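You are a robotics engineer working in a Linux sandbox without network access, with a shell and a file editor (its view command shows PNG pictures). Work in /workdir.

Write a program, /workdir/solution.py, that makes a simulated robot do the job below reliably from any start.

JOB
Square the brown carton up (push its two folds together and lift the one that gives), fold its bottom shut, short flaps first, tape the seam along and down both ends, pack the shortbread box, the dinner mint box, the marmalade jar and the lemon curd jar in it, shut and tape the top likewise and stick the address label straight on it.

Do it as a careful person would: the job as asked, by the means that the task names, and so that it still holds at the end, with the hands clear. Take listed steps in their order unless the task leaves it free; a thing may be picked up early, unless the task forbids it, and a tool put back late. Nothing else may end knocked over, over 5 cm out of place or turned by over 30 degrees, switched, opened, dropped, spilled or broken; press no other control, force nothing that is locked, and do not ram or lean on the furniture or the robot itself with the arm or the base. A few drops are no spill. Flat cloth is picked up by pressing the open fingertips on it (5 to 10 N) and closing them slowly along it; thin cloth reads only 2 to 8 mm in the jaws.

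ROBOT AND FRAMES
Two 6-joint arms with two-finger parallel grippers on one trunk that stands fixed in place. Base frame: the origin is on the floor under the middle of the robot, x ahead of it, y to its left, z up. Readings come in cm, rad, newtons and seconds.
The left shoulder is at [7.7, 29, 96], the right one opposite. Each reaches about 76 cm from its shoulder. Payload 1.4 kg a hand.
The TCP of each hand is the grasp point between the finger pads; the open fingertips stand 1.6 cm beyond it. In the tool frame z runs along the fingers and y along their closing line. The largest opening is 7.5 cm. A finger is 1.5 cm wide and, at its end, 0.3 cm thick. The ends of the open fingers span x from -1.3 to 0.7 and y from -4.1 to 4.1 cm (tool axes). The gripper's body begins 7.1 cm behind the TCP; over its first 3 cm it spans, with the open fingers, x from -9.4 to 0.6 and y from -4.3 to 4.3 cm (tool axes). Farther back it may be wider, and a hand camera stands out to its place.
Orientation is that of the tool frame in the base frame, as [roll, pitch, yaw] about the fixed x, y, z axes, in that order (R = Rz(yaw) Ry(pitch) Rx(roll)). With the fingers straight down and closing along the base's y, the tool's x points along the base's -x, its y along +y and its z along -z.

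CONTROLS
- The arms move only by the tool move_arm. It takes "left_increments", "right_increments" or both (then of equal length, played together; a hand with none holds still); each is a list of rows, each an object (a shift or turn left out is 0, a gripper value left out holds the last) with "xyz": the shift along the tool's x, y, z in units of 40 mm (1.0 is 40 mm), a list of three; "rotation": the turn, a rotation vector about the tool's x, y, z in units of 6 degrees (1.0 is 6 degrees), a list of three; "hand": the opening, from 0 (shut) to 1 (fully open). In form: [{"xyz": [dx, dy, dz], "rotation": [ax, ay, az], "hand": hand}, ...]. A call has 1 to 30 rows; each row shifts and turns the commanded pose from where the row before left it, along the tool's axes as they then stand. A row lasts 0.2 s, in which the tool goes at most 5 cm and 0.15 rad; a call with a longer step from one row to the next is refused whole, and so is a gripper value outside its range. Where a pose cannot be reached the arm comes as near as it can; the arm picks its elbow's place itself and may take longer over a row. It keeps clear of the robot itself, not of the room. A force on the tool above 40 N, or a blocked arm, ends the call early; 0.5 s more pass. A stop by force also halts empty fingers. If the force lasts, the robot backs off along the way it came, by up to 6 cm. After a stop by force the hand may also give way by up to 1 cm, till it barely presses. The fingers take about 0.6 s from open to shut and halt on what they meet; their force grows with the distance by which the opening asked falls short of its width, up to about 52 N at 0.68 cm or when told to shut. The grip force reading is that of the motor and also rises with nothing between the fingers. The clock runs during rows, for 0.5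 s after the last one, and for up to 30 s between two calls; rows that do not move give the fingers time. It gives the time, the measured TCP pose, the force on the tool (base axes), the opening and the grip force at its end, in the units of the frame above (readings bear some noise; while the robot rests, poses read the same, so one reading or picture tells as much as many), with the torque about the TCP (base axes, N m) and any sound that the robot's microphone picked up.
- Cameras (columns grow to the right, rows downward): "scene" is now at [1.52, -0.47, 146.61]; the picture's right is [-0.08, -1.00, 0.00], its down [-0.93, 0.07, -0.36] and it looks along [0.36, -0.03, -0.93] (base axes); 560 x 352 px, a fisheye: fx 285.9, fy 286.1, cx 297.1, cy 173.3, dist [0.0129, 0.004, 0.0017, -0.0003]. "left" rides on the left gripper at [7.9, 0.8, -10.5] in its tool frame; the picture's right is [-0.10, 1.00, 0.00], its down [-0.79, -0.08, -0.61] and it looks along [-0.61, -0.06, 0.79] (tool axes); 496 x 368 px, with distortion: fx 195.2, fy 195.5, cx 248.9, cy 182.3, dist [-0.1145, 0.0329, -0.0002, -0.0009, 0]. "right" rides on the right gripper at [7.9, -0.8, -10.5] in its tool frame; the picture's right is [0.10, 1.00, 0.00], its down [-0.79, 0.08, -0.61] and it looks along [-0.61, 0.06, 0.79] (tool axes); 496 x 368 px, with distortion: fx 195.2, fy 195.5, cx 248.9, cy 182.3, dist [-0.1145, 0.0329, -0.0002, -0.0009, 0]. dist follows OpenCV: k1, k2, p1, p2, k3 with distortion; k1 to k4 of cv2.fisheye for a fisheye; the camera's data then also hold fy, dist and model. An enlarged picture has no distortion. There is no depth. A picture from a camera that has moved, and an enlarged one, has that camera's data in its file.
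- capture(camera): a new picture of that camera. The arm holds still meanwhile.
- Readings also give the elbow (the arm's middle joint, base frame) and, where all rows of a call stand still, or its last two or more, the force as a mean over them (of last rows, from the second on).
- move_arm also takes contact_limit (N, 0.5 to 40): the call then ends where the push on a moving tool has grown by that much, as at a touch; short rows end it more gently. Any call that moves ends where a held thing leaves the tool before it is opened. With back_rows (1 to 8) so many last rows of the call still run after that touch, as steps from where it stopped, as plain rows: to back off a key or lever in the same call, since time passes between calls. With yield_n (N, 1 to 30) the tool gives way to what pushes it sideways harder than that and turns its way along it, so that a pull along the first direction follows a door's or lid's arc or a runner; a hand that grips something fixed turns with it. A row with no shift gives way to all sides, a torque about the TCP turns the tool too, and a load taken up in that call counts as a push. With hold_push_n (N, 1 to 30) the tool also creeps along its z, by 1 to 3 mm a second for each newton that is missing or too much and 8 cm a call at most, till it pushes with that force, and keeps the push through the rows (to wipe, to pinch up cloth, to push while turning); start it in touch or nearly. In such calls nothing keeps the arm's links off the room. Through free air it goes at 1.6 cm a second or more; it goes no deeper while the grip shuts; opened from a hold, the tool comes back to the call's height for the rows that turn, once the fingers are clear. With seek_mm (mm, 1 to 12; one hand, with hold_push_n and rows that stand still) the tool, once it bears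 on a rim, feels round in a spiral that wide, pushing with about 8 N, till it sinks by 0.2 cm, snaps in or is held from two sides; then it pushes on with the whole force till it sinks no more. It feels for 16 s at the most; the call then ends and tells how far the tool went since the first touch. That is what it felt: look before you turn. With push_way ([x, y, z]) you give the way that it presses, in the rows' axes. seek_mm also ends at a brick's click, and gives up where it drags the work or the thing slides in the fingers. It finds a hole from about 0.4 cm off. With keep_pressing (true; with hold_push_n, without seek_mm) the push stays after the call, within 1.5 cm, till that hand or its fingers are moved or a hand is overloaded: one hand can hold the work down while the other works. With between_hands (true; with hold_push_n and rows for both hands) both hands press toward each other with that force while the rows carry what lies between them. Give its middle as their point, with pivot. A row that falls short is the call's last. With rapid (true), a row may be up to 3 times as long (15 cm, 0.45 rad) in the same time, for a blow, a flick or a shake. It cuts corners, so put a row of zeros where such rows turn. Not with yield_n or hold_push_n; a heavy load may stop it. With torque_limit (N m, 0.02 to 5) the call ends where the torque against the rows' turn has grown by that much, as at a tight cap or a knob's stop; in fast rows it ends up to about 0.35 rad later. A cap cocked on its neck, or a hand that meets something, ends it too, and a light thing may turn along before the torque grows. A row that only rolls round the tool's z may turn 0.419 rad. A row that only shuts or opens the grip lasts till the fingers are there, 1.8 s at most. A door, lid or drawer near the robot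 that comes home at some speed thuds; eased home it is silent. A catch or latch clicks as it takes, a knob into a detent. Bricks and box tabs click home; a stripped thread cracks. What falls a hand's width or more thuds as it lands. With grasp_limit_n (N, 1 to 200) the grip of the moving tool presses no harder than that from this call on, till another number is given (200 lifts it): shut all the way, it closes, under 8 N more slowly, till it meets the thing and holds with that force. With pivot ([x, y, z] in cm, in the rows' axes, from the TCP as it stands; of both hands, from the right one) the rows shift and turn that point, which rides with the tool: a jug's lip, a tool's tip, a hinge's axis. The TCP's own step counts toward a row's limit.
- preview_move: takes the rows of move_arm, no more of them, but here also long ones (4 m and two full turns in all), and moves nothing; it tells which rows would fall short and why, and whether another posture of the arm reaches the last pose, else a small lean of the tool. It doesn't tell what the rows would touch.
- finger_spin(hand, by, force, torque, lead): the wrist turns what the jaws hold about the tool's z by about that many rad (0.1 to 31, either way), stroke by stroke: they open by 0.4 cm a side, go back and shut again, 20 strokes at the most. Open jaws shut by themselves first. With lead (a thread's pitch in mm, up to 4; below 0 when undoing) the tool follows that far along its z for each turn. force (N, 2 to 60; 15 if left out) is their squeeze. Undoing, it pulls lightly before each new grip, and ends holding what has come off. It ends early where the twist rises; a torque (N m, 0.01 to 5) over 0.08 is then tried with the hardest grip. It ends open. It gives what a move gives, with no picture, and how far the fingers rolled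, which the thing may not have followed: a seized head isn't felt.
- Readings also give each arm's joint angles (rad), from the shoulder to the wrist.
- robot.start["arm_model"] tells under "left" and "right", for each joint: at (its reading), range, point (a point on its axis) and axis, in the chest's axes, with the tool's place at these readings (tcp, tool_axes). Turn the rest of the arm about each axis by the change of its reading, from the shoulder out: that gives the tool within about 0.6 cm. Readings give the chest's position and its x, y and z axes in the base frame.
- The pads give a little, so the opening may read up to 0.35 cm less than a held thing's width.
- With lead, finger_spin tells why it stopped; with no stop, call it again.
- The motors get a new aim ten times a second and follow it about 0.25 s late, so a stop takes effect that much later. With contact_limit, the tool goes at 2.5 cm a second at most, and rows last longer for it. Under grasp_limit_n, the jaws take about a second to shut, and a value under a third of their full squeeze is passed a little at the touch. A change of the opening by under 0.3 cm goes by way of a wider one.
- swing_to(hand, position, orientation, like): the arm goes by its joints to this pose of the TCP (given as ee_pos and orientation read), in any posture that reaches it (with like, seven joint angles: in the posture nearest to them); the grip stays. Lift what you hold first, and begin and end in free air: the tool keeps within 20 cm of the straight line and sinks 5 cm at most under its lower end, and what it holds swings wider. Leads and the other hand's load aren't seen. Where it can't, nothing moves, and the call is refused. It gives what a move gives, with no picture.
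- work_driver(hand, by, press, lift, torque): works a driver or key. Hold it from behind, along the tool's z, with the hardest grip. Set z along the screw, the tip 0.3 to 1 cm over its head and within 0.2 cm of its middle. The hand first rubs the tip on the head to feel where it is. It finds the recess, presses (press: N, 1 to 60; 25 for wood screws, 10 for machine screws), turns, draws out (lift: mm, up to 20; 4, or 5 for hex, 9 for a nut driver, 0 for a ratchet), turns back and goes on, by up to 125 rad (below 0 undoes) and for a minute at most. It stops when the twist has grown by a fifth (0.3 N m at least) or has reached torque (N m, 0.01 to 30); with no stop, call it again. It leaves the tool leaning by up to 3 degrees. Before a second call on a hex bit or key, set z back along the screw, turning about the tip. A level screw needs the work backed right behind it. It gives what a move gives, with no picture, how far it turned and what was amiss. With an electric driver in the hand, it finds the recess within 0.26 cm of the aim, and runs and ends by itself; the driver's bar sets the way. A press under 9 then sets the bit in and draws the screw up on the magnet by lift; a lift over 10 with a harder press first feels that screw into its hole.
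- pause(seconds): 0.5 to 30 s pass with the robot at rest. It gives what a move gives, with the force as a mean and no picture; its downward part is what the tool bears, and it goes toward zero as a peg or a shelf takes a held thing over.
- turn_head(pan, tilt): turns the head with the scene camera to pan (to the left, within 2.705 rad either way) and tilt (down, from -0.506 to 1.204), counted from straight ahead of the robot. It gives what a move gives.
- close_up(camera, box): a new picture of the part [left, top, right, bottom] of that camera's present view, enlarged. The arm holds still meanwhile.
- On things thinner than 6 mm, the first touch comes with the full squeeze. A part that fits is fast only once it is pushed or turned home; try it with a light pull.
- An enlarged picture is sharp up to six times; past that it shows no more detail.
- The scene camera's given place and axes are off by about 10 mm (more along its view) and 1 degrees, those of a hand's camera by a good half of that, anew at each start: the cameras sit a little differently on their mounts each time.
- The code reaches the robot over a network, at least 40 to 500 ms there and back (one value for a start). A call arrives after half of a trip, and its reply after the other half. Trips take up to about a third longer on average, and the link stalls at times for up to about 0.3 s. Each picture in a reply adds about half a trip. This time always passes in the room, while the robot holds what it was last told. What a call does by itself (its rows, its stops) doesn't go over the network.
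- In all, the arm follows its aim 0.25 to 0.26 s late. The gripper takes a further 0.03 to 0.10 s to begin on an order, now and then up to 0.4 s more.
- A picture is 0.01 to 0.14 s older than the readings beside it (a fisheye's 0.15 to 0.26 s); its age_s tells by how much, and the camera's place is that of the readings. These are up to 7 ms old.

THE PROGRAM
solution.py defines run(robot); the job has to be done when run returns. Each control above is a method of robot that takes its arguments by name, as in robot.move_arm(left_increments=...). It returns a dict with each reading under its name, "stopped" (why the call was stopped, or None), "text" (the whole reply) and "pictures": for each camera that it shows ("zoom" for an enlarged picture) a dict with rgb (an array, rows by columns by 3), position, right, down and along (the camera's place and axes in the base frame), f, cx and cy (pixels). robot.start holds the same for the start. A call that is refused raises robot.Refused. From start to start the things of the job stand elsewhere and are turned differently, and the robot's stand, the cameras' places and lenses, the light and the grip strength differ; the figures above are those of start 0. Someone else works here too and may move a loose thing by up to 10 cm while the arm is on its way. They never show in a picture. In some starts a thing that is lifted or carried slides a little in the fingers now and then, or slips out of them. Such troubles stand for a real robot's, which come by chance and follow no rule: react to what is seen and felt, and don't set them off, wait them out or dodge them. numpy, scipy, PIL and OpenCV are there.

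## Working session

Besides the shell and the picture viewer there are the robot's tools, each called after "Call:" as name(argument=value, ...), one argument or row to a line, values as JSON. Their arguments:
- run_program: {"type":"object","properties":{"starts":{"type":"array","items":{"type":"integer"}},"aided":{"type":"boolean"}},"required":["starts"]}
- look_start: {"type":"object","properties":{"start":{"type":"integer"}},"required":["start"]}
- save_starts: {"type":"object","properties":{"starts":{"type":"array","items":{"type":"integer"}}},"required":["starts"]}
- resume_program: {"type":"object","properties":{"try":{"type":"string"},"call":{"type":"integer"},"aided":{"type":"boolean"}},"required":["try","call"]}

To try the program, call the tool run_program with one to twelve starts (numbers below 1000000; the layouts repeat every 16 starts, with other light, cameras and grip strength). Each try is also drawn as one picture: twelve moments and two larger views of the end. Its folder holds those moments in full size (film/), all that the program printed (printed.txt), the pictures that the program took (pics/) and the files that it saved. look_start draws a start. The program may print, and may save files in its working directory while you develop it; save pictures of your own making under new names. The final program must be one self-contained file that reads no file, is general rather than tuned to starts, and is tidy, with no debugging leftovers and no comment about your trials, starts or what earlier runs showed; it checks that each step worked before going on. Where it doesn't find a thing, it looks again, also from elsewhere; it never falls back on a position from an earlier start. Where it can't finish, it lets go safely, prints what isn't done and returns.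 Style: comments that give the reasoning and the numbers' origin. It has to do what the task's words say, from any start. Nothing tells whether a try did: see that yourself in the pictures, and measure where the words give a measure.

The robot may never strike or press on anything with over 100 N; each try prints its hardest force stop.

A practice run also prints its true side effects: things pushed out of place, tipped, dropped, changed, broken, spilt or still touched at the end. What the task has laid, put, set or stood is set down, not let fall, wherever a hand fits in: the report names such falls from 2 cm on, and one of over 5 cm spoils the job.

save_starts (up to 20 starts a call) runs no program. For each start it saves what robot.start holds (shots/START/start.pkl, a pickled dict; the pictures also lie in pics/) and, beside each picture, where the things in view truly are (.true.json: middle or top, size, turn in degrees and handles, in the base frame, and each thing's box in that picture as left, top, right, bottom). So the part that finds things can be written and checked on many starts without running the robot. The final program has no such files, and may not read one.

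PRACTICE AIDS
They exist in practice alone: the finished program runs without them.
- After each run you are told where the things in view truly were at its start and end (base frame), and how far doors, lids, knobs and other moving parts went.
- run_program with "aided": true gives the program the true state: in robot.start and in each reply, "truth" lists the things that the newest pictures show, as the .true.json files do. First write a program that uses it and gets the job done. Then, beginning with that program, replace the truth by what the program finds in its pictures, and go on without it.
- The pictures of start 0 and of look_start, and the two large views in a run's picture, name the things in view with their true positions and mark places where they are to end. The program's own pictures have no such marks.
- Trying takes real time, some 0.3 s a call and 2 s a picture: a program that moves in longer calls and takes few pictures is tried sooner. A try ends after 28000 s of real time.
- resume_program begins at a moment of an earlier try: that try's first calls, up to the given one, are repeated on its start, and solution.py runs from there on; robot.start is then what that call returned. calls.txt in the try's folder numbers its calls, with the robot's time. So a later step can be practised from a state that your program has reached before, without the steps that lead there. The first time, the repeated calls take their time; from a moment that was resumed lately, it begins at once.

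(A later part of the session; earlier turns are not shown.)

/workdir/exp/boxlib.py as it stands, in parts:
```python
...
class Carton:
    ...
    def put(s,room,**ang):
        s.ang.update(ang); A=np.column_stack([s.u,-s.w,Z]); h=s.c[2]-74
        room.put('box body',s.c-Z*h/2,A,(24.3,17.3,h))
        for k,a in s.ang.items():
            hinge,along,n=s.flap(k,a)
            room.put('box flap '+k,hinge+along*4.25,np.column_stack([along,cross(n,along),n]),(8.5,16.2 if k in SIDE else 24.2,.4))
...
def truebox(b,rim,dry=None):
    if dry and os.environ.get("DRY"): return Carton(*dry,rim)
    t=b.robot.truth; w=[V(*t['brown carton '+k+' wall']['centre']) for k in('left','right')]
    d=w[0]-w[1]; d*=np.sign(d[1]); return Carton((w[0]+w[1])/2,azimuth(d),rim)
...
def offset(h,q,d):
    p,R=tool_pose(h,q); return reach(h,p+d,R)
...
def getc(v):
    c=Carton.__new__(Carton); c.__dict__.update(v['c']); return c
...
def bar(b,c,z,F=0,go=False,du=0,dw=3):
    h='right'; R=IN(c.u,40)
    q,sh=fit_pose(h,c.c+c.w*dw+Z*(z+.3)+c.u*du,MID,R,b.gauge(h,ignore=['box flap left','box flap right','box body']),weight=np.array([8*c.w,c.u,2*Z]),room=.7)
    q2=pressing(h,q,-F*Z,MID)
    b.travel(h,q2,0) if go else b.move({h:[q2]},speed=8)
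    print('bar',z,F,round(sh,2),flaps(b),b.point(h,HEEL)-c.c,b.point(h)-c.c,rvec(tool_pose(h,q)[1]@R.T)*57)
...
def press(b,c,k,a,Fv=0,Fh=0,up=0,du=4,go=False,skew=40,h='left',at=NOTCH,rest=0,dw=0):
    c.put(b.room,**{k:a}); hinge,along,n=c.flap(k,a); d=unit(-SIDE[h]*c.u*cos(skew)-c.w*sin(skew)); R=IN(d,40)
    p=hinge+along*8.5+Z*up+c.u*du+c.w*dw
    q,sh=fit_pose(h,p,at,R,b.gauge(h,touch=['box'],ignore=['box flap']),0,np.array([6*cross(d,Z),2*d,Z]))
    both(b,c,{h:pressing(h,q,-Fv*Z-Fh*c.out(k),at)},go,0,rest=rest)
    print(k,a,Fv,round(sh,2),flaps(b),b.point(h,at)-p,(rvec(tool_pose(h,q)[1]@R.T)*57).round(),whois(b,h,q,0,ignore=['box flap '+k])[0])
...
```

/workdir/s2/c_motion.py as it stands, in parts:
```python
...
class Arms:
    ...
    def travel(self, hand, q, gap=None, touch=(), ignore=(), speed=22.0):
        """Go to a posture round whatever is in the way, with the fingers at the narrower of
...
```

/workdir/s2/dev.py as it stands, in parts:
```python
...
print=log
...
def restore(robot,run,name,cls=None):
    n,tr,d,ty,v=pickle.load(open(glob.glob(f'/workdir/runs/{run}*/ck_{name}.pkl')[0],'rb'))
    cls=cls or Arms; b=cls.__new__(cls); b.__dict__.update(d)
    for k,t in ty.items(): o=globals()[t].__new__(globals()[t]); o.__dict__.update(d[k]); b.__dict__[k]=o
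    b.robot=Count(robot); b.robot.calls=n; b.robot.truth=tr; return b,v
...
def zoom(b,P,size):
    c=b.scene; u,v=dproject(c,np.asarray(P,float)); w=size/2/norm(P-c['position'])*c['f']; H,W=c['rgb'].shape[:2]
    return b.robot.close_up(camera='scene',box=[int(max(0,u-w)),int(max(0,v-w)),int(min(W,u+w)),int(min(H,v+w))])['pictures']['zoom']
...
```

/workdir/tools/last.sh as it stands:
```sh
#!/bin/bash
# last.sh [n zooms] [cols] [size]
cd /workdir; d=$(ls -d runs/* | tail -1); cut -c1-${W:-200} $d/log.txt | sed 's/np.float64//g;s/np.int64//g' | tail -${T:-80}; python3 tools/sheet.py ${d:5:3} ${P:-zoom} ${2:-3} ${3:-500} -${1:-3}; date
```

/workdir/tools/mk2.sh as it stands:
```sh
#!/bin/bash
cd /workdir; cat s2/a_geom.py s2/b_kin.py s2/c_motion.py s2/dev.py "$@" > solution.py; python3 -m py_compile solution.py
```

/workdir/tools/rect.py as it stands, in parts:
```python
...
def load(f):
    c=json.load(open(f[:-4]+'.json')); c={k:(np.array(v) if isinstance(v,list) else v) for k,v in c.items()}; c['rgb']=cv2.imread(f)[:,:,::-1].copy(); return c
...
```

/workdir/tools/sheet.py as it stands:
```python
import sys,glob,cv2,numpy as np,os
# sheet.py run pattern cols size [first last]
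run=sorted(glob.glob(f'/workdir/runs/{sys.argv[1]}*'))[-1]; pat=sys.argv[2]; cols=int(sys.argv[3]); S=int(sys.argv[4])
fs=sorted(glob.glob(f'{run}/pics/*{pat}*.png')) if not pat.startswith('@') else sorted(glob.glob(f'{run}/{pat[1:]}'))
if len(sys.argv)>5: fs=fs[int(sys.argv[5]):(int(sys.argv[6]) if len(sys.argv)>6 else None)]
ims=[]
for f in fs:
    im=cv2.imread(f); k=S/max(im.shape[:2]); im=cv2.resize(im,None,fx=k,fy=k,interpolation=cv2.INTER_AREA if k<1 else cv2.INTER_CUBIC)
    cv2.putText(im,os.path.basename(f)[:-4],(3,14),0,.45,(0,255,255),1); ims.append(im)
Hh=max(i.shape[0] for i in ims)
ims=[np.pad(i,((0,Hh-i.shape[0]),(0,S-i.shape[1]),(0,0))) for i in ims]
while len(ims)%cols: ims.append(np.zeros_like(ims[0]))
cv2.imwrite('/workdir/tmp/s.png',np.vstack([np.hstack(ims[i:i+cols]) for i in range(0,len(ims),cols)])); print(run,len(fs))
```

View /workdir/tmp/s.png

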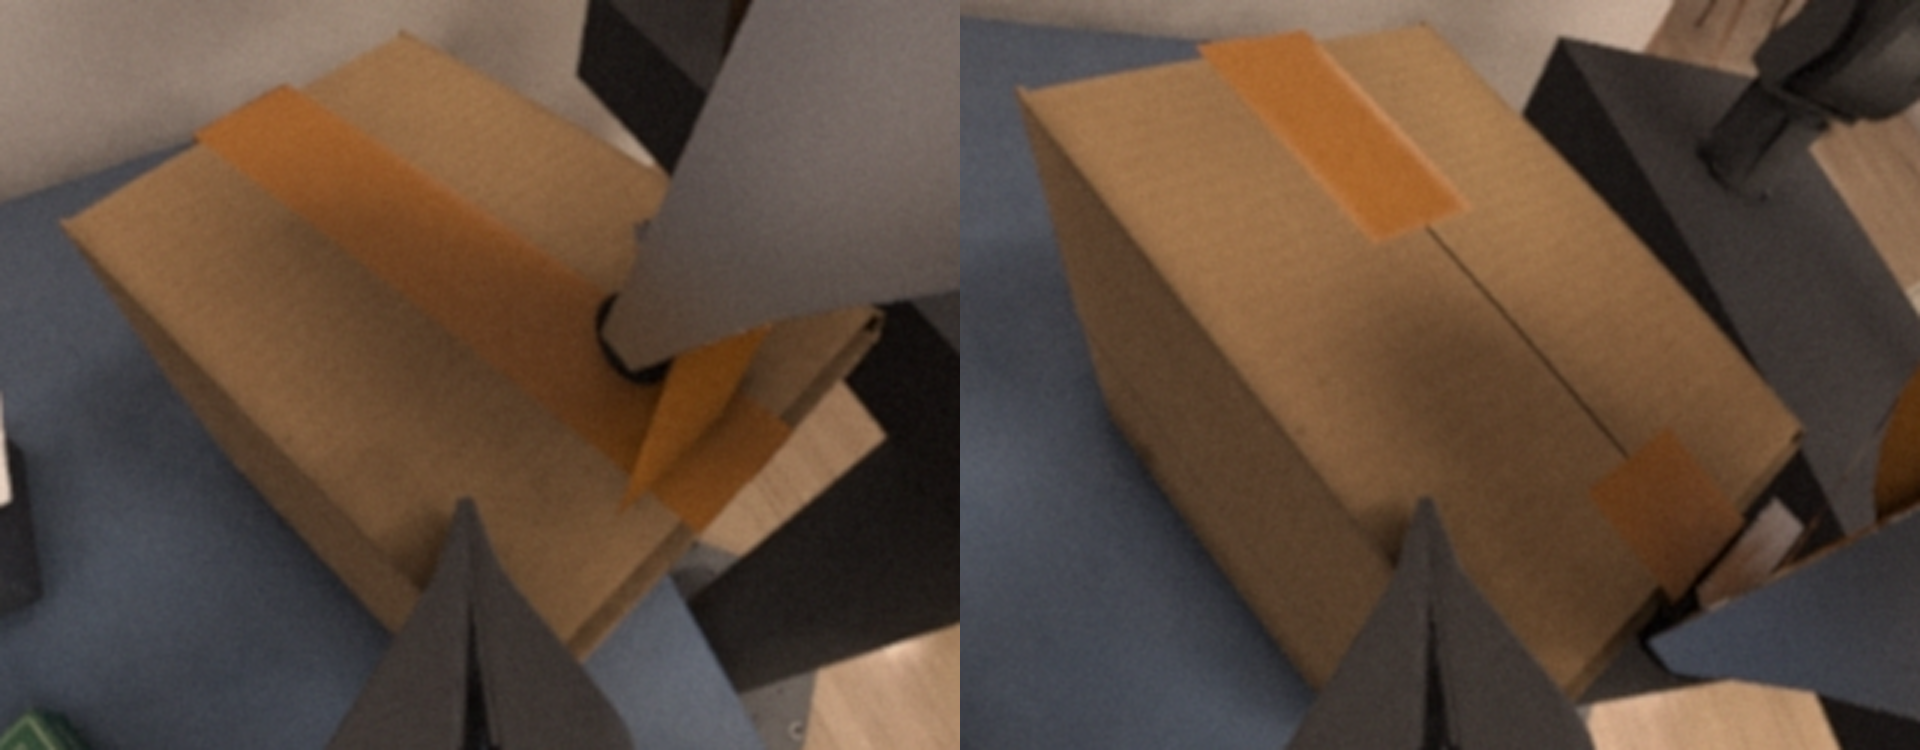

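```bash
cd /workdir && cat exp/sqlib.py exp/e11.py exp/e20.py exp/e25.py; cut -c1-170 runs/015*/log.txt | head -50; python3 -c "
import json
for t in json.load(open('shots/0/pics/000_scene.true.json'))['things']: print({k:v for k,v in t.items() if k not in('box',)})" | cut -c1-260
```

```text
TIP=V(0,0,1.5)
tip=lambda p,R,y=0: p-R@V(0,y,1.6)
def tz(b,h): return b.pose(h)[0]+b.pose(h)[1]@V(0,0,1.6)
def wall(b):
    t=truth(b); return [(k[13:],v['centre'],v.get('now'),v.get('tilt')) for k,v in t.items() if k.endswith(('left wall','carton'))]
def boxpose(b):
    t=truth(b); w=[V(*t['brown carton '+k+' wall']['centre']) for k in('left','right')]
    return (w[0]+w[1])/2,unit(w[0]-w[1])
def IN(inw,be): return frame(inw*np.sin(deg(be))-Z*np.cos(deg(be)),inw*np.cos(deg(be))+Z*np.sin(deg(be)))
EDGE=V(.7,0,1.6)
edge=lambda p,R: p-R@EDGE
def flaps(b):
    t=truth(b); g=lambda k:t.get('brown carton '+k,{}).get('now',np.nan)
    c=t.get('brown carton',{})
    return f"C{c.get('centre')} y{c.get('yaw')} t{c.get('tilt')} wall {g('left wall'):.0f}/{g('right wall'):.0f} bot "+' '.join(f"{g(k+' bottom flap'):.0f}" for k in('left','right','front','back'))+' top '+' '.join(f"{g(k+' top flap'):.0f}" for k in('left','right','front','back'))

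def OUT(inw,be): return frame(inw*np.sin(deg(be))-Z*np.cos(deg(be)),-inw*np.cos(deg(be))-Z*np.sin(deg(be)))
def run(robot):
    b=Bot(robot); setup(b)
    head(b,0,1.0)
    O=V(46.5,0,74)
    RL=rot(X,deg(-10))@DOWN; RR=rot(X,deg(10))@DOWN
    jgo(b,'left',V(32,20,98),DOWN,g=0)
    both(b,[(tip(O+V(0,17.4,9),RL),RL,0),(tip(O+V(0,17.4,1),RL),RL,0)],[(tip(O+V(0,-30.4,9),RR),RR,0),(tip(O+V(0,-30.4,0),RR),RR,0),])
    b.go('right',tip(O+V(0,-26.2,0),RR),step=1)
    O[1]=truth(b)['brown carton left wall']['centre'][1]-3.5; print(O)
    RL=rot(X,deg(-28))@DOWN; RR=rot(X,deg(28))@DOWN
    both(b,[(tip(O+V(0,13.2,1),RL),RL,0),(tip(O+V(0,13.2,-.8),RL),RL,0)],[(tip(O+V(0,-30.2,1),RR),RR,0),(tip(O+V(0,-30.2,-.8),RR),RR,0),])
    z0=[tz(b,'left')[2]-74,tz(b,'right')[2]-74]; print('table',z0)
    def sq(F,th,back=0,zl=.3):
        RL=rot(X,deg(-28-max(0,th-80)*.9))@DOWN; RR=rot(X,deg(28))@DOWN
        r=17-np.clip((th-25)/35,0,1)*1.5
        pl=O+V(0,12.2,zl+z0[0]); pr=O+V(0,-12.2-r*np.cos(deg(th)),.3+r*np.sin(deg(th))+z0[1]); u=unit(pl-pr)
        L=push('left',tip(pl+Y*back,RL),RL,-F*u,TIP); R=push('right',tip(pr-back*u,RR),RR,F*u,TIP)
        ok=both(b,[L],[R],step=3)
        print(F,th,'L',tz(b,'left')-V(0,0,74+z0[0]),'R',tz(b,'right')-V(0,0,74+z0[1]),wall(b))
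    sq(0,2,.8); sq(0,2,-.5); sq(5,2); sq(26,2); sq(26,6); sq(20,13); sq(10,25)
    zoom(b,'scene',O+V(0,-4,8),60)
    sq(4,40)
    for th in (55,70,80,90): sq(2,th)
    save(b,'sq90',O=O,z0=z0)
    for th in (100,110,120,130): sq(2,th,zl=.8)
    zoom(b,'scene',O+V(0,-4,8),50)
    for th in (120,110,100,90,80,70,60,50,40): sq(0,th,zl=.8)
    b.last=b.r.pause(seconds=5); print(ctruth(truth(b)))
    zoom(b,'scene',O+V(0,-4,8),50)
def run(robot):
    b,v=restore(robot,'023','short'); c=truebox(b,92.6,((41,-14),82))
    w={h:[offset(h,b.joints(h),Z*4),offset(h,b.joints(h),Z*7+c.out(h)*4)] for h in SIDE}; b.move(w); print(flaps(b))
    c=truebox(b,92.6,((41,-14),82)); c.put(b.room,left=65,right=55); psi=azimuth(c.u); P=c.c-Z*3.5
    keys=[(P,psi,0),((P+V(41,-14,P[2]))/2,(psi+115)/2,0),(V(41,-14,P[2]),115,0)]
    Q={h:clamp_plan(b,h,keys) for h in SIDE}
    for h in SIDE: b.travel(h,offset(h,Q[h][0],c.out(h)*3),7.5)
    b.move({h:[Q[h][0]] for h in SIDE},speed=8)
    for k,(P,psi,_) in enumerate(keys):
        b.move({h:[pressing(h,Q[h][k],-SIDE[h]*heading(psi)*8)] for h in SIDE},speed=10); print(psi,flaps(b))
    b.move({h:[offset(h,Q[h][2],SIDE[h]*heading(115)*3)] for h in SIDE},speed=8); zoom(b,c.c,45); print(flaps(b))
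    c=truebox(b,92.6,((41,-14),115)); c.put(b.room,left=65,right=55); print(c.c,azimuth(c.u))
    # bar
    R=IN(c.u,40); MID=(HEEL+V(-.7,0,1.6))/2; h='right'
    def bar(z,F=0,go=False,du=0):
        q,sh=fit_pose(h,c.c-c.w*3+Z*(z+.3)+c.u*du,MID,R,b.gauge(h,ignore=['box flap left','box flap right','box body']),weight=np.array([8*c.w,c.u,2*Z]),room=.7)
        q2=pressing(h,q,-F*Z,MID)
        b.travel(h,q2,0) if go else b.move({h:[q2]},speed=8)
        print('bar',z,F,round(sh,2),flaps(b),b.point(h,HEEL)-c.c,b.point(h)-c.c,rvec(tool_pose(h,q)[1]@R.T)*57)
    bar(7,go=True,du=-.5); bar(3,4,du=-.5); bar(1,8); bar(0,8); zoom(b,c.c,45)
    save(b,'bar',c=c.__dict__)
    c.put(b.room,left=90,right=90)
    def fold(h,k,a,F=0,off=.4,r=6,go=False,du=0,be=None):
        c.put(b.room,**{k:a}); hinge,along,n=c.flap(k,a); p=hinge+along*r+n*off+c.u*du
        R=IN(-c.out(k),be or np.interp(a,[0,90],[55,35])) if k=='far' else OUT(-c.out(k),55)
        q,sh=fit_pose(h,p,TIP,R,b.gauge(h,touch=['box flap '+k,'box body']),room=1.2)
        q2=pressing(h,q,-F*n)
        b.travel(h,q2,0) if go else b.move({h:[q2]},speed=8)
        print(k,a,F,round(sh,2),flaps(b),b.point(h)-p,rvec(tool_pose(h,q)[1]@R.T)*57,whois(b,h,q,0,touch=['box flap '+k,'box body']))
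    fold('left','far',0,off=3,go=True,du=3); fold('left','far',0,du=3)
    for a,F in((15,3),(30,4),(50,5),(70,6)): fold('left','far',a,F,du=3,r=5.5)
    zoom(b,c.c,45)
    b.move({'right':[offset('right',b.joints('right'),Z*6-c.u*3)]}); print(flaps(b))
    fold('left','far',90,8,du=4,r=4.5,be=45)
    fold('right','near',0,off=3,go=True,du=-2); fold('right','near',0,du=-2)
    for a,F in((15,3),(30,4),(50,5),(70,6),(90,7)): fold('right','near',a,F,r=5,du=-2-3*a/90)
    zoom(b,c.c,45)
    save(b,'long',c=c.__dict__)
def run(robot):
    b,v=restore(robot,'024','bar'); c=getc(v)
    bar(b,c,8,dw=-3); c=truebox(b,92.6,((41,-14),110)); c.put(b.room,left=69,right=57)
    short(b,c,55,off=2.5,go=True); short(b,c,90,F=3); short(b,c,115,F=4.5); short(b,c,135,F=5,r=6.3,rest=25); short(b,c,100,F=1); short(b,c,70,off=1.5); short(b,c,50,off=4)
    c.put(b.room,left=90,right=90); c=truebox(b,92.6,((41,-14),110)); c.put(b.room,left=90,right=90)
    zoom(b,c.c,45); save(b,'short',c=c.__dict__)
    longf(b,c,0,off=3,go=True); longf(b,c,0,off=1)
    for a,F in((10,5),(30,6),(50,6),(70,7)): longf(b,c,a,F=F)
    longf(b,c,90,F=9,r=5,du=3,rest=10); zoom(b,c.c,45)
    longf(b,c,65,F=1,r=5.5,du=3); longf(b,c,35,off=2.5,du=5)
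    c.put(b.room,near=48,far=48); zoom(b,c.c,45); save(b,'long',c=c.__dict__)
    # gun
    h='right'; G,Rg=gunpose({'centre':[51.4,-41.6,76.9],'yaw':10}); H=G+Rg@V(-22,3.3,0)
    b.room.drop('red tape')
    b.travel('left',offset('left',b.told['left'],c.u*10+Z*3))
    b.travel(h,reach(h,H+Z*8,Rg@DOWN),5.2); b.shift(h,-8.5*Z,speed=10); b.grip(h,0); gun=Gun(b,G,Rg); print(b.gap(h))
    G2=V(51,-38,76.9); R2=rot(Z,60)
    b.move({h:[gun.q(G+Z*3,Rg),gun.q(G2+Z*3,R2),gun.q(G2,R2)]},speed=12); b.move({h:[gun.q(G2,R2,w=0)]}); b.load[h]=None; b.grip(h,5.2); b.shift(h,Z*9)
    head(b,-.45,1.1); print(b.robot.now.get('red tape gun'))
    G,Rg=(G2,R2) if os.environ.get('DRY') else gunpose(b.robot.now['red tape gun'])
    H=G+Rg@V(-20.5,3.3,0); Rr=Rg@rot(Y,-20)@rot(Z,180)@DOWN
    q,sh=fit_pose(h,H-.5*Z,ZERO,Rr); print(sh,q,rvec(tool_pose(h,q)[1]@Rr.T))
    b.travel(h,reach(h,H+Z*8,Rr)); b.shift(h,-8.5*Z,speed=10); b.grip(h,0); gun=Gun(b,G,Rg); print(b.gap(h))
    b.move({h:[gun.q(G+Z*10,Rg)]}); print(recal(gun,b))
    S=c.c-c.u*19+Z*4
    b.travel(h,gun.q(S,upright(c.u,110))); head(b,-.3,1.1); print(recal(gun,b)); zoom(b,S,50)
    straddle(b,c,9,go=True); straddle(b,c,4,4); straddle(b,c,2,10); straddle(b,c,0,16,gap=5); zoom(b,c.c,45)
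    save(b,'hold',c=c.__dict__,gun=gun.__dict__)
[46.5  2.6 74. ]
table [np.float64(0.3502420627584115), np.float64(-0.04268918949296108)]
0 2 L [46.46 15.65  0.24] R [ 46.23 -27.26   0.42] [('left wall', [48.0, 6.2, 74.9], 2.0, None)]
0 2 L [46.36 14.59  0.21] R [ 46.48 -26.17   0.69] [('left wall', [48.0, 6.3, 74.9], 2.0, None)]
5 2 L [46.25 14.41  0.25] R [ 46.35 -25.98   0.85] [('left wall', [48.0, 6.3, 74.9], 2.0, None)]
26 2 L [46.13 13.55  0.51] R [ 46.19 -25.2    1.21] [('left wall', [47.9, 6.3, 75.0], 3.2, None)]
26 6 L [46.08 13.59  0.58] R [ 46.15 -25.26   1.75] [('left wall', [47.9, 6.3, 75.4], 5.2, None)]
20 13 L [46.12 13.83  0.56] R [ 46.17 -25.19   3.77] [('left wall', [47.9, 6.4, 76.4], 12.1, None)]
10 25 L [46.57 14.07  0.55] R [ 46.41 -24.76   7.01] [('left wall', [48.3, 6.8, 77.8], 20.8, None)]
4 40 L [46.57 14.55  0.28] R [ 46.51 -22.7   10.21] [('', [48.2, 2.8, 74.2], None, 0), ('left wall', [48.3, 8.0, 79.5], 36.0, None)]
2 55 L [46.55 15.18  0.28] R [ 46.67 -19.64  12.86] [('', [48.1, 3.3, 74.2], None, 0), ('left wall', [48.3, 9.8, 80.9], 48.6, None)]
2 70 L [46.53 15.27  0.19] R [ 46.75 -16.14  15.15] [('', [48.1, 3.4, 74.2], None, 0), ('left wall', [48.3, 11.6, 82.0], 62.5, None)]
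2 80 L [46.53 15.29  0.2 ] R [ 46.81 -12.97  16.48] [('', [48.1, 3.4, 74.2], None, 0), ('left wall', [48.4, 13.3, 82.7], 74.4, None)]
2 90 L [46.47 15.42  0.26] R [46.91 -9.55 17.13] [('', [48.1, 3.4, 74.3], None, 0), ('left wall', [48.4, 15.0, 83.0], 86.7, None)]
== ckpt sq90 call 19
2 100 L [46.26 15.35  0.53] R [46.94 -6.21 17.09] [('', [48.0, 3.2, 74.4], None, 1), ('left wall', [48.3, 16.6, 83.2], 99.1, None)]
2 110 L [46.24 14.61  0.69] R [46.93 -3.25 16.23] [('', [48.0, 2.3, 74.5], None, 1), ('left wall', [48.5, 17.6, 82.8], 113.2, None)]
2 120 L [46.38 14.37  0.75] R [46.95 -0.85 14.73] [('', [48.0, 1.9, 74.4], None, 1), ('left wall', [48.7, 18.6, 81.9], 124.3, None)]
STOP stopped in row 2 (left hand): the arm was blocked (hand on something outside); the commanded pose is now the measured one []
2 130 L [46.48 14.61  0.58] R [46.67 -0.24 13.26] [('', [48.1, 2.0, 74.4], None, 1), ('left wall', [48.9, 19.3, 81.5], 129.0, None)]
0 120 L [46.2  14.59  0.55] R [46.56 -1.73 13.93] [('', [48.0, 2.1, 74.3], None, 1), ('left wall', [48.6, 18.7, 81.8], 122.7, None)]
0 110 L [46.27 14.87  0.48] R [46.41 -4.21 14.82] [('', [48.0, 2.3, 74.2], None, 0), ('left wall', [48.6, 17.6, 82.3], 111.7, None)]
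0 100 L [46.42 14.81  0.75] R [46.54 -6.96 15.45] [('', [48.0, 2.2, 74.2], None, 0), ('left wall', [48.5, 16.1, 82.7], 101.6, None)]
0 90 L [46.27 14.89  0.82] R [46.56 -9.79 15.73] [('', [48.0, 2.2, 74.2], None, 0), ('left wall', [48.4, 14.6, 82.9], 91.4, None)]
0 80 L [46.07 14.79  0.87] R [ 46.55 -12.55  15.5 ] [('', [48.0, 2.2, 74.2], None, 0), ('left wall', [48.3, 13.1, 82.8], 81.3, None)]
0 70 L [46.07 14.8   0.82] R [ 46.71 -15.2   14.9 ] [('', [48.0, 2.2, 74.2], None, 0), ('left wall', [48.3, 11.7, 82.5], 71.5, None)]
0 60 L [46.08 14.82  0.83] R [ 46.65 -17.35  13.98] [('', [48.0, 2.2, 74.2], None, 0), ('left wall', [48.3, 10.8, 82.2], 65.1, None)]
0 50 L [46.09 14.82  0.83] R [ 46.64 -19.83  13.05] [('', [48.0, 2.2, 74.2], None, 0), ('left wall', [48.3, 10.5, 82.0], 63.1, None)]
0 40 L [46.09 14.82  0.83] R [ 46.64 -22.2   11.15] [('', [48.0, 2.2, 74.2], None, 0), ('left wall', [48.3, 10.5, 82.0], 63.0, None)]
C[48.0, 2.2, 74.2] y-92.0 t0 babf=0 baw=117 frbf=0 lebf=0 letf=0 lew=63 ribf=-0 ritf=-0 riw=63
{'name': 'shortbread box', 'centre': [65.5, 14.0, 75.8], 'size': [11.0, 5.0, 3.6], 'yaw': 95.0, 'tilt': 0, 'foot_top_z': [74.0, 77.6]}
{'name': 'brown carton inside', 'top': [43.0, 0.0, 82.8], 'size': [22.8, 15.8], 'yaw': -90.0}
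{'name': 'dinner mint box', 'centre': [66.2, -5.2, 75.5], 'size': [9.0, 4.5, 3.0], 'yaw': 116.0, 'tilt': 0, 'foot_top_z': [74.0, 77.0]}
{'name': 'marmalade jar', 'centre': [49.9, 34.3, 77.0], 'size': [5.2, 5.2, 6.0], 'yaw': 111.0, 'tilt': 0, 'foot_top_z': [74.0, 80.0]}
{'name': 'lemon curd jar', 'centre': [41.6, 35.6, 77.0], 'size': [5.2, 5.2, 6.0], 'yaw': -94.0, 'tilt': 0, 'foot_top_z': [74.0, 80.0]}
{'name': 'address label', 'centre': [68.5, -23.5, 81.5], 'size': [7.6, 11.4, 0.0], 'yaw': -90.0, 'tilt': 0, 'foot_top_z': [81.4, 81.6]}
{'name': 'brown carton left bottom flap', 'centre': [38.5, 3.5, 74.9], 'handles': [[35.0, 0.8, 75.0]], 'moves': 'turns', 'axis': [0.0, -1.0, 0.03], 'pivot': [42.8, 3.5, 74.9], 'now': 0.0, 'shut_open': [90.0, 0.0]}
{'name': 'brown carton front bottom flap', 'centre': [38.1, 0.0, 74.2], 'handles': [[34.6, 3.9, 74.2]], 'moves': 'turns', 'axis': [0.0, 1.0, 0.0], 'pivot': [42.4, 0.0, 74.2], 'now': 0.0, 'shut_open': [90.0, 0.0]}
{'name': 'brown carton left wall', 'centre': [47.5, 3.5, 74.9], 'moves': 'turns', 'axis': [-1.0, 0.0, 0.0], 'pivot': [47.5, -5.0, 75.0], 'now': 2.0, 'shut_open': [90.0, 0.0]}
{'name': 'red tape gun', 'centre': [51.4, -41.6, 76.9], 'size': [30.7, 12.5, 5.8], 'yaw': 10.0, 'tilt': 0, 'foot_top_z': [74.0, 79.8], 'handles': [[42.5, -44.9, 76.9]]}
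{'name': 'brown carton right bottom flap', 'centre': [38.5, -20.5, 74.5], 'handles': [[35.0, -17.8, 74.4]], 'moves': 'turns', 'axis': [0.0, 1.0, -0.03], 'pivot': [42.8, -20.5, 74.5], 'now': -0.0, 'shut_open': [90.0, 0.0]}
{'name': 'brown carton left top flap', 'centre': [56.5, 3.5, 74.9], 'handles': [[60.0, 3.5, 74.9]], 'moves': 'turns', 'axis': [0.0, 1.0, -0.03], 'pivot': [52.2, 3.5, 74.9], 'now': 0.0, 'shut_open': [90.0, 0.0]}
{'name': 'brown carton back bottom flap', 'centre': [38.1, -17.0, 75.2], 'handles': [[34.6, -20.9, 75.2]], 'moves': 'turns', 'axis': [0.0, -1.0, 0.0], 'pivot': [42.4, -17.0, 75.2], 'now': 0.0, 'shut_open': [90.0, 0.0]}
{'name': 'brown carton back wall', 'centre': [47.5, -17.0, 75.2], 'moves': 'turns', 'axis': [-1.0, 0.0, 0.0], 'pivot': [47.5, -29.0, 75.0], 'now': 178.0, 'shut_open': [90.0, 0.0]}
{'name': 'microwave timer dial', 'centre': [58.0, 46.6, 100.7], 'handles': [[58.0, 46.6, 100.7]], 'moves': 'turns', 'axis': [1.0, 0.0, 0.0], 'pivot': [59.4, 46.6, 100.7], 'now': 0.0, 'shut_open': [0.0, 300.0]}
{'name': 'microwave power dial', 'centre': [58.0, 46.6, 110.4], 'handles': [[58.0, 46.6, 110.4]], 'moves': 'turns', 'axis': [1.0, 0.0, 0.0], 'pivot': [59.4, 46.6, 110.4], 'now': 180.0, 'shut_open': [0.0, 180.0]}
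```

```bash
cd /workdir && cat exp/e12.py; cut -c1-170 runs/016*/log.txt | head -40; cat exp/e19.py | head -30; cut -c1-150 runs/023*/log.txt | head -12
```

```text
def run(robot):
    b,v=restore(robot,'015','sq90'); O=v['O']; z0=v['z0']
    def sq(F,th,back=0,zl=.3):
        RL=rot(X,deg(-28-max(0,th-80)*.9))@DOWN; RR=rot(X,deg(28))@DOWN
        r=17-np.clip((th-25)/35,0,1)*1.5
        pl=O+V(0,12.2,zl+z0[0]); pr=O+V(0,-12.2-r*np.cos(deg(th)),.3+r*np.sin(deg(th))+z0[1]); u=unit(pl-pr)
        L=push('left',tip(pl+Y*back,RL),RL,-F*u,TIP); R=push('right',tip(pr-back*u,RR),RR,F*u,TIP)
        ok=both(b,[L],[R],step=3); print(F,th,wall(b))
    for th in (100,110,122): sq(2,th,zl=.8)
    for th in (110,100,90): sq(0,th,zl=.8)
    zoom(b,'scene',O+V(0,-4,8),50); save(b,'over',O=O,z0=z0)
    C=V(48,2.2,74)
    def cl(F,x,zl,zr,th=0,back=0):
        RL=rot(Y,deg(th))@rot(X,deg(-38))@DOWN; RR=rot(Y,deg(th))@rot(X,deg(38))@DOWN
        pl=C+V(x,12.3+back,zl+z0[0]); pr=C+V(x,-12.3-back,zr+z0[1])
        both(b,[push('left',tip(pl,RL),RL,-F*Y,TIP)],[push('right',tip(pr,RR),RR,F*Y,TIP)],step=2)
        print(F,x,zl,zr,th,'L',tz(b,'left')-pl,'R',tz(b,'right')-pr,ctruth(truth(b)),wall(b)[-1][1])
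    cl(0,-4,7.5,14,-20,.3); cl(0,-4,8,9.5,-20); cl(4,-4,8,9,-20)
    zoom(b,'scene',C+V(0,0,8),50)
    for x,z,th in ((-4,11,-20),(-4,14,-20),(-4,17,-20),(-4,20,-20),(-5,20,-10),(-6,20,0)): cl(4,x,z,z+1,th)
    zoom(b,'scene',C+V(0,0,12),50)
    save(b,'hang',C=C,z0=z0)
2 100 [('left wall', [48.3, 16.6, 83.2], 99.1, None)]
2 110 [('left wall', [48.5, 17.6, 82.8], 113.1, None)]
2 122 [('left wall', [48.8, 18.8, 81.9], 126.4, None)]
0 110 [('left wall', [48.7, 17.6, 82.2], 112.0, None)]
0 100 [('left wall', [48.6, 16.2, 82.7], 101.7, None)]
0 90 [('left wall', [48.6, 14.7, 82.9], 91.5, None)]
== ckpt over call 26
0 -4 7.5 14 -20 L [-0.06  0.06 -0.3 ] R [-0.02 -0.09 -0.08] C[47.9, 2.4, 74.2] y-93.0 t0 babf=0 baw=93 frbf=0 lebf=0 letf=0 lew=87 ribf=-0 ritf=-0 riw=87 [48.5, 14.1, 82.
0 -4 8 9.5 -20 L [-0.13  0.13 -0.43] R [ 0.15 -0.23  0.34] C[47.9, 2.6, 74.2] y-93.0 t0 babf=0 baw=95 frbf=0 lebf=0 letf=0 lew=85 ribf=-0 ritf=-0 riw=85 [48.5, 14.0, 82.9
4 -4 8 9 -20 L [-0.17 -0.16 -0.09] R [0.04 0.14 0.3 ] C[48.0, 2.6, 74.2] y-92.0 t0 babf=0 baw=94 frbf=0 lebf=0 letf=0 lew=86 ribf=-0 ritf=-0 riw=86 [48.5, 14.1, 82.9]
4 -4 11 12 -20 L [-0.08 -0.27 -0.05] R [-0.16  0.19 -0.34] C[48.1, 2.7, 75.0] y-92.0 t4 babf=0 baw=98 frbf=0 lebf=0 letf=0 lew=82 ribf=-0 ritf=-0 riw=82 [48.5, 14.2, 82.9
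4 -4 14 15 -20 L [-0.17 -0.57  0.17] R [-0.29  0.43 -0.07] C[48.0, 3.1, 76.5] y-92.0 t11 babf=0 baw=107 frbf=0 lebf=0 letf=0 lew=73 ribf=-0 ritf=-0 riw=73 [48.4, 14.2, 82
4 -4 17 18 -20 L [-0.36 -0.79 -0.01] R [-0.28  0.72  0.01] C[47.8, 4.6, 76.9] y-91.0 t13 babf=0 baw=113 frbf=0 lebf=0 letf=0 lew=67 ribf=-0 ritf=-0 riw=67 [48.0, 15.0, 82
4 -4 20 21 -20 L [-0.35 -1.2   0.26] R [-0.24  0.92 -0.  ] C[47.6, 7.1, 74.2] y-93.0 t0 babf=0 batf=0 baw=116 lebf=0 letf=0 lew=64 ribf=-0 ritf=-0 riw=64 [48.0, 15.6, 82.
4 -5 20 21 -10 L [-0.28 -1.53  0.77] R [-0.42  1.35  0.58] C[47.6, 7.0, 74.2] y-93.0 t0 babf=0 batf=0 baw=127 lebf=0 letf=0 lew=53 ribf=-0 ritf=-0 riw=53 [47.9, 14.0, 81.
4 -6 20 21 0 L [-0.24 -1.5   0.8 ] R [-0.27  1.38  0.61] C[47.6, 7.0, 74.2] y-93.0 t0 babf=0 batf=0 baw=127 lebf=0 letf=0 lew=53 ribf=-0 ritf=-0 riw=53 [47.9, 14.0, 81.3]
== ckpt hang call 37
def run(robot):
    b,v=fromold(robot,'017','hang'); z0=v['z0']; furnish(b)
    def cl(F,P,psi,th,back=0):
        u=heading(psi); w={}
        for h,s in SIDE.items():
            R=rot(Z,psi-90)@rot(Y,th)@rot(X,-42*s)@DOWN
            q,sh=fit_pose(h,P+s*u*(12.3+back),TIP,R)
            w[h]=[pressing(h,q,-F*s*u+Z*(F>0)*.6)]
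        b.move(w,speed=10); print(F,P,psi,th,flaps(b))
    cl(12,V(41,-5,94.5),100,10); cl(12,V(41,-14,94.5),115,10); cl(12,V(41,-14,91.5),115,10); cl(12,V(41,-14,90),115,10); cl(0,V(41,-14,90),115,10,1); cl(0,V(41,-14,91),115,0,5)
    zoom(b,V(41,-14,92),50)
    c=truebox(b,92.6,((41,-14),115)); c.put(b.room); print(c.c,azimuth(c.u))
    save(b,'stand',c=c.__dict__)
    def fold(a,r=6,off=.35,F=0,go=False):
        w={}; c.put(b.room,left=a,right=a); info=[]
        for h in SIDE:
            hinge,along,n=c.flap(h,a); p=hinge+r*along+off*n
            E=V(-.7,0,1.6) if a<60 else V(0,0,1.9)
            R=OUT(-c.out(h),np.interp(a,[0,90,130],[55,45,42]))
            q,sh=fit_pose(h,p,E,R,None,7.5,np.array([n,c.w,8*along]))
            w[h]=[pressing(h,q,-F*n,E)]; info.append((round(sh,2),whois(b,h,q,7.5,touch=['box flap '+h])))
        if go:
            for h in SIDE: b.travel(h,w[h][0],7.5)
        else: b.move(w,speed=10)
        print(a,F,flaps(b),info)
    fold(0,off=3,go=True); fold(0)
    for a,F in ((20,2),(45,3),(70,4),(90,5),(115,5)): fold(a,F=F,r=6 if a<80 else 5.5)
    zoom(b,c.c,45)
    fold(92,r=4,F=6)
    save(b,'short',c=c.__dict__)
12 [41.  -5.  94.5] 100 10 C[33.9, -7.4, 90.7] y-95.0 t82 wall 115 bot 1 -0 0 0 top 0 -0 nan 0
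12 [ 41.  -14.   94.5] 115 10 C[33.2, -17.5, 87.6] y-113.0 t84 wall 135 bot 2 0 -0 -0 top 0 -0 nan -0
12 [ 41.  -14.   91.5] 115 10 C[33.2, -17.5, 87.6] y-112.0 t90 wall 135 bot 3 0 -0 -1 top 0 -1 nan -0
12 [ 41. -14.  90.] 115 10 C[33.3, -17.5, 87.6] y-112.0 t90 wall 135 bot 4 0 -0 -1 top 0 -1 nan 0
0 [ 41. -14.  90.] 115 10 C[31.9, -14.2, 87.6] y-100.0 t90 wall 103 bot 1 0 -0 -1 top 0 -1 1 nan
0 [ 41. -14.  91.] 115 0 C[31.9, -13.2, 87.6] y-98.0 t90 wall 95 bot 1 0 -0 -1 top 0 -1 nan nan
[ 40.6  -13.65  92.6 ] 82.43650410293282
== ckpt stand call 45 t 44.5
0 0 C[31.9, -13.2, 87.6] y-98.0 t90 wall 95 bot 1 0 -0 -1 top 0 -1 nan nan [(np.float64(0.0), [(5.1, 'box flap far', '5'), (5.1, 'box flap near', '21'
0 0 C[31.9, -13.2, 87.6] y-98.0 t90 wall 95 bot 1 0 -0 -1 top 0 -1 nan nan [(np.float64(0.0), [(3.6, 'box flap far', '5'), (3.6, 'box flap near', '21'
20 2 C[32.1, -12.4, 87.6] y-98.0 t90 wall 90 bot 11 13 -0 -1 top 0 -1 nan nan [(np.float64(0.0), [(3.1, 'box flap far', '9'), (3.1, 'box flap near', '
45 3 C[32.1, -12.4, 87.6] y-98.0 t90 wall 90 bot 35 37 -0 -1 top 0 -1 nan nan [(np.float64(0.0), [(2.3, 'box flap far', '13'), (2.3, 'box flap near', 
```

```bash
cd /workdir && cat > exp/e36.py <<'E'
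def run(robot):
    b,v=restore(robot,'024','bar'); c=getc(v)
    bar(b,c,8,dw=-3); c=truebox(b,92.6,((41,-14),110)); c.put(b.room,left=69,right=57)
    b.travel('right',offset('right',b.told['right'],-c.u*14+Z*3),0)
    press(b,c,'far',0,up=4,go=True); press(b,c,'far',0,2); press(b,c,'far',0,8)
    for a,Fv,Fh in((12,10,2),(25,10,2),(25,14,4),(40,14,3),(40,18,3),(60,14,1),(80,8,0)):
        try: press(b,c,'far',a,Fv,Fh)
        except Stopped as e: print(e)
    zoom(b,c.c,45)
    press(b,c,'far',45,up=2); press(b,c,'far',45,up=6); zoom(b,c.c,45)
E
tools/mk2.sh exp/boxlib.py exp/gun2.py exp/e36.py; python3 tools/dry2.py 0 | tail -5
```

```text
dry ok 24 s 15 calls
```

Call:
resume_program(
  try="024_start0",
  call=69,
  aided=true,
)

```text
start 0: the program ran to its end; ended at 108 s after 17 calls; force stops 0; side effects: none; picture: runs/040_start0/film.png
truly, at the start (base frame, cm): shortbread box middle [65.5, 14.0, 75.8], turned 95.0 degrees; brown carton inside top [43.0, 0.0, 82.8], turned -90.0 degrees; dinner mint box middle [66.2, -5.2, 75.5], turned 116.0 degrees; marmalade jar middle [49.9, 34.3, 77.0], turned 111.0 degrees; lemon curd jar middle [41.6, 35.6, 77.0], turned -94.0 degrees; address label middle [68.5, -23.5, 81.5], turned -90.0 degrees; brown carton left bottom flap middle [38.5, 3.5, 74.9], turned to 0.0 degrees (shut 90.0, open 0.0); brown carton front bottom flap middle [38.1, 0.0, 74.2], turned to 0.0 degrees (shut 90.0, open 0.0); brown carton left wall middle [47.5, 3.5, 74.9], turned to 2.0 degrees (shut 90.0, open 0.0); red tape gun middle [51.4, -41.6, 76.9], turned 10.0 degrees; brown carton right bottom flap middle [38.5, -20.5, 74.5], turned to -0.0 degrees (shut 90.0, open 0.0); brown carton left top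 flap middle [56.5, 3.5, 74.9], turned to 0.0 degrees (shut 90.0, open 0.0); brown carton back bottom flap middle [38.1, -17.0, 75.2], turned to 0.0 degrees (shut 90.0, open 0.0); brown carton back wall middle [47.5, -17.0, 75.2], turned to 178.0 degrees (shut 90.0, open 0.0); microwave timer dial middle [58.0, 46.6, 100.7], turned to 0.0 degrees (shut 0.0, open 300.0); microwave power dial middle [58.0, 46.6, 110.4], turned to 180.0 degrees (shut 0.0, open 180.0)
truly, at the end (base frame, cm): brown carton middle [28.2, -18.5, 87.6], turned -71.0 degrees; shortbread box middle [65.5, 14.0, 75.8], turned 95.0 degrees; brown carton inside top [36.4, -15.8, 92.1], turned -71.0 degrees; dinner mint box middle [66.2, -5.2, 75.5], turned 116.0 degrees; address label middle [68.5, -23.5, 81.5], turned -90.0 degrees; brown carton back bottom flap middle [44.7, -13.5, 97.0], turned to 1.4 degrees (shut 90.0, open 0.0); brown carton right bottom flap middle [39.3, -24.1, 94.7], turned to 56.5 degrees (shut 90.0, open 0.0); brown carton left bottom flap middle [33.8, -8.3, 93.9], turned to 68.9 degrees (shut 90.0, open 0.0); brown carton front bottom flap middle [28.2, -18.5, 97.0], turned to -0.2 degrees (shut 90.0, open 0.0); brown carton back wall middle [44.8, -13.5, 87.6], turned to 91.8 degrees (shut 90.0, open 0.0); brown carton right wall middle [40.4, -27.6, 87.6], turned to 88.2 degrees (shut 90.0, open 0.0); brown carton left wall middle [32.6, -4.5, 87.6], turned to 88.2 degrees (shut 90.0, open 0.0); brown carton back top flap middle [45.3, -13.3, 78.2], turned to -7.7 degrees (shut 90.0, open 0.0); brown carton right top flap middle [40.3, -27.6, 78.6], turned to -0.2 degrees (shut 90.0, open 0.0); brown carton front top flap middle [28.2, -18.5, 78.3], turned to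 1.3 degrees (shut 90.0, open 0.0); brown carton left top flap middle [32.5, -4.4, 78.6], turned to -1.4 degrees (shut 90.0, open 0.0)
truly, parts that move: brown carton left bottom flap turns from 90 (shut) to 0 (open) degrees: 0 at the start, 0 to 94.4 on the way, 68.9 at the end; brown carton front bottom flap turns from 90 (shut) to 0 (open) degrees: 0 at the start, -0.2 to 0 on the way, -0.2 at the end; brown carton left wall turns from 90 (shut) to 0 (open) degrees: 2 at the start, 2 to 91.9 on the way, 88.2 at the end; brown carton right bottom flap turns from 90 (shut) to 0 (open) degrees: -0 at the start, -0 to 96.9 on the way, 56.5 at the end; brown carton left top flap turns from 90 (shut) to 0 (open) degrees: 0 at the start, -1.8 to 0 on the way, -1.4 at the end; brown carton back bottom flap turns from 90 (shut) to 0 (open) degrees: 0 at the start, -1.3 to 5 on the way, 1.4 at the end; brown carton back wall turns from 90 (shut) to 0 (open) degrees: 178 at the start, 88.2 to 178 on the way, 91.8 at the end; microwave timer dial turns from 0 (shut) to 300 (open) degrees: 0 at the start, 0 to 0 on the way, 0 at the end
```

```bash
cd /workdir && T=70 W=130 tools/last.sh 2 2
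```

```text
bar 8 0 0.0 C[33.1, -17.2, 87.6] y-70.0 t90 wall 91 bot 69 57 -0 -1 top 0 nan 1 1 [-0.98 -6.43  8.  ] [-4.96  4.72  8.47] [ 0.32 -
far 0 0 0.0 C[33.1, -17.2, 87.6] y-70.0 t90 wall 91 bot 69 57 -0 -1 top 0 nan 1 1 [0.07 0.22 0.02] [ -8. -19.   3.] (8.0, 'box fla
far 0 2 0.0 C[33.0, -17.2, 87.6] y-70.0 t90 wall 91 bot 69 57 -0 1 top 0 nan 1 0 [0.3  0.12 1.76] [ -5. -13.   2.] (4.6, 'box flap
far 0 8 0.0 C[33.0, -17.3, 87.6] y-70.0 t90 wall 91 bot 69 57 -0 3 top 0 nan 1 0 [0.3  0.04 1.25] [ -5. -13.   2.] (4.6, 'box flap
far 12 10 0.0 C[32.0, -17.5, 87.6] y-70.0 t90 wall 90 bot 69 57 -0 5 top 0 nan 6 -6 [0.52 0.05 1.26] [ -4. -11.   1.] (4.5, 'box f
far 25 10 0.0 C[30.9, -17.7, 87.5] y-70.0 t90 wall 90 bot 69 57 -0 5 top 0 nan 10 -10 [1.08 0.24 1.67] [-3. -8. -1.] (4.2, 'box fl
far 25 14 0.0 C[30.1, -17.9, 87.5] y-70.0 t90 wall 90 bot 69 57 -0 5 top 0 nan 11 -15 [ 0.43 -0.01  1.43] [-3. -8. -1.] (4.2, 'box
far 40 14 0.0 C[28.5, -18.1, 87.5] y-72.0 t91 wall 90 bot 69 57 -0 5 top 0 nan 11 -20 [0.92 0.12 2.25] [-2. -4. -3.] (3.1, 'box fl
far 40 18 0.0 C[28.5, -18.1, 87.5] y-72.0 t91 wall 90 bot 69 57 -0 5 top 0 nan 11 -20 [0.79 0.16 2.02] [-2. -4. -3.] (3.1, 'box fl
far 60 14 0.0 C[28.5, -18.2, 87.5] y-72.0 t91 wall 90 bot 69 57 -0 5 top 0 nan 11 -20 [2.57 0.66 4.28] [-0. -0. -5.] (0.8, 'box fl
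far 80 8 0.0 C[28.1, -18.4, 87.5] y-73.0 t91 wall 90 bot 69 57 -0 5 top -2 nan 11 -20 [3.17 0.49 7.16] [-0. -0. -6.] (-1.4, 'box f
far 45 0 0.0 C[27.8, -18.2, 87.5] y-73.0 t89 wall 90 bot 69 57 -0 4 top nan -0 2 -9 [0.57 0.01 1.79] [-2. -6. -3.] (4.5, 'box flap
far 45 0 0.0 C[28.2, -18.5, 87.6] y-71.0 t90 wall 88 bot 69 56 -0 1 top nan -0 1 -8 [ 0.03  0.04 -0.39] [ -5. -11.  -3.] (5.5, 'ar
/workdir/runs/040_start0 2
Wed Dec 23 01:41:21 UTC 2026
```

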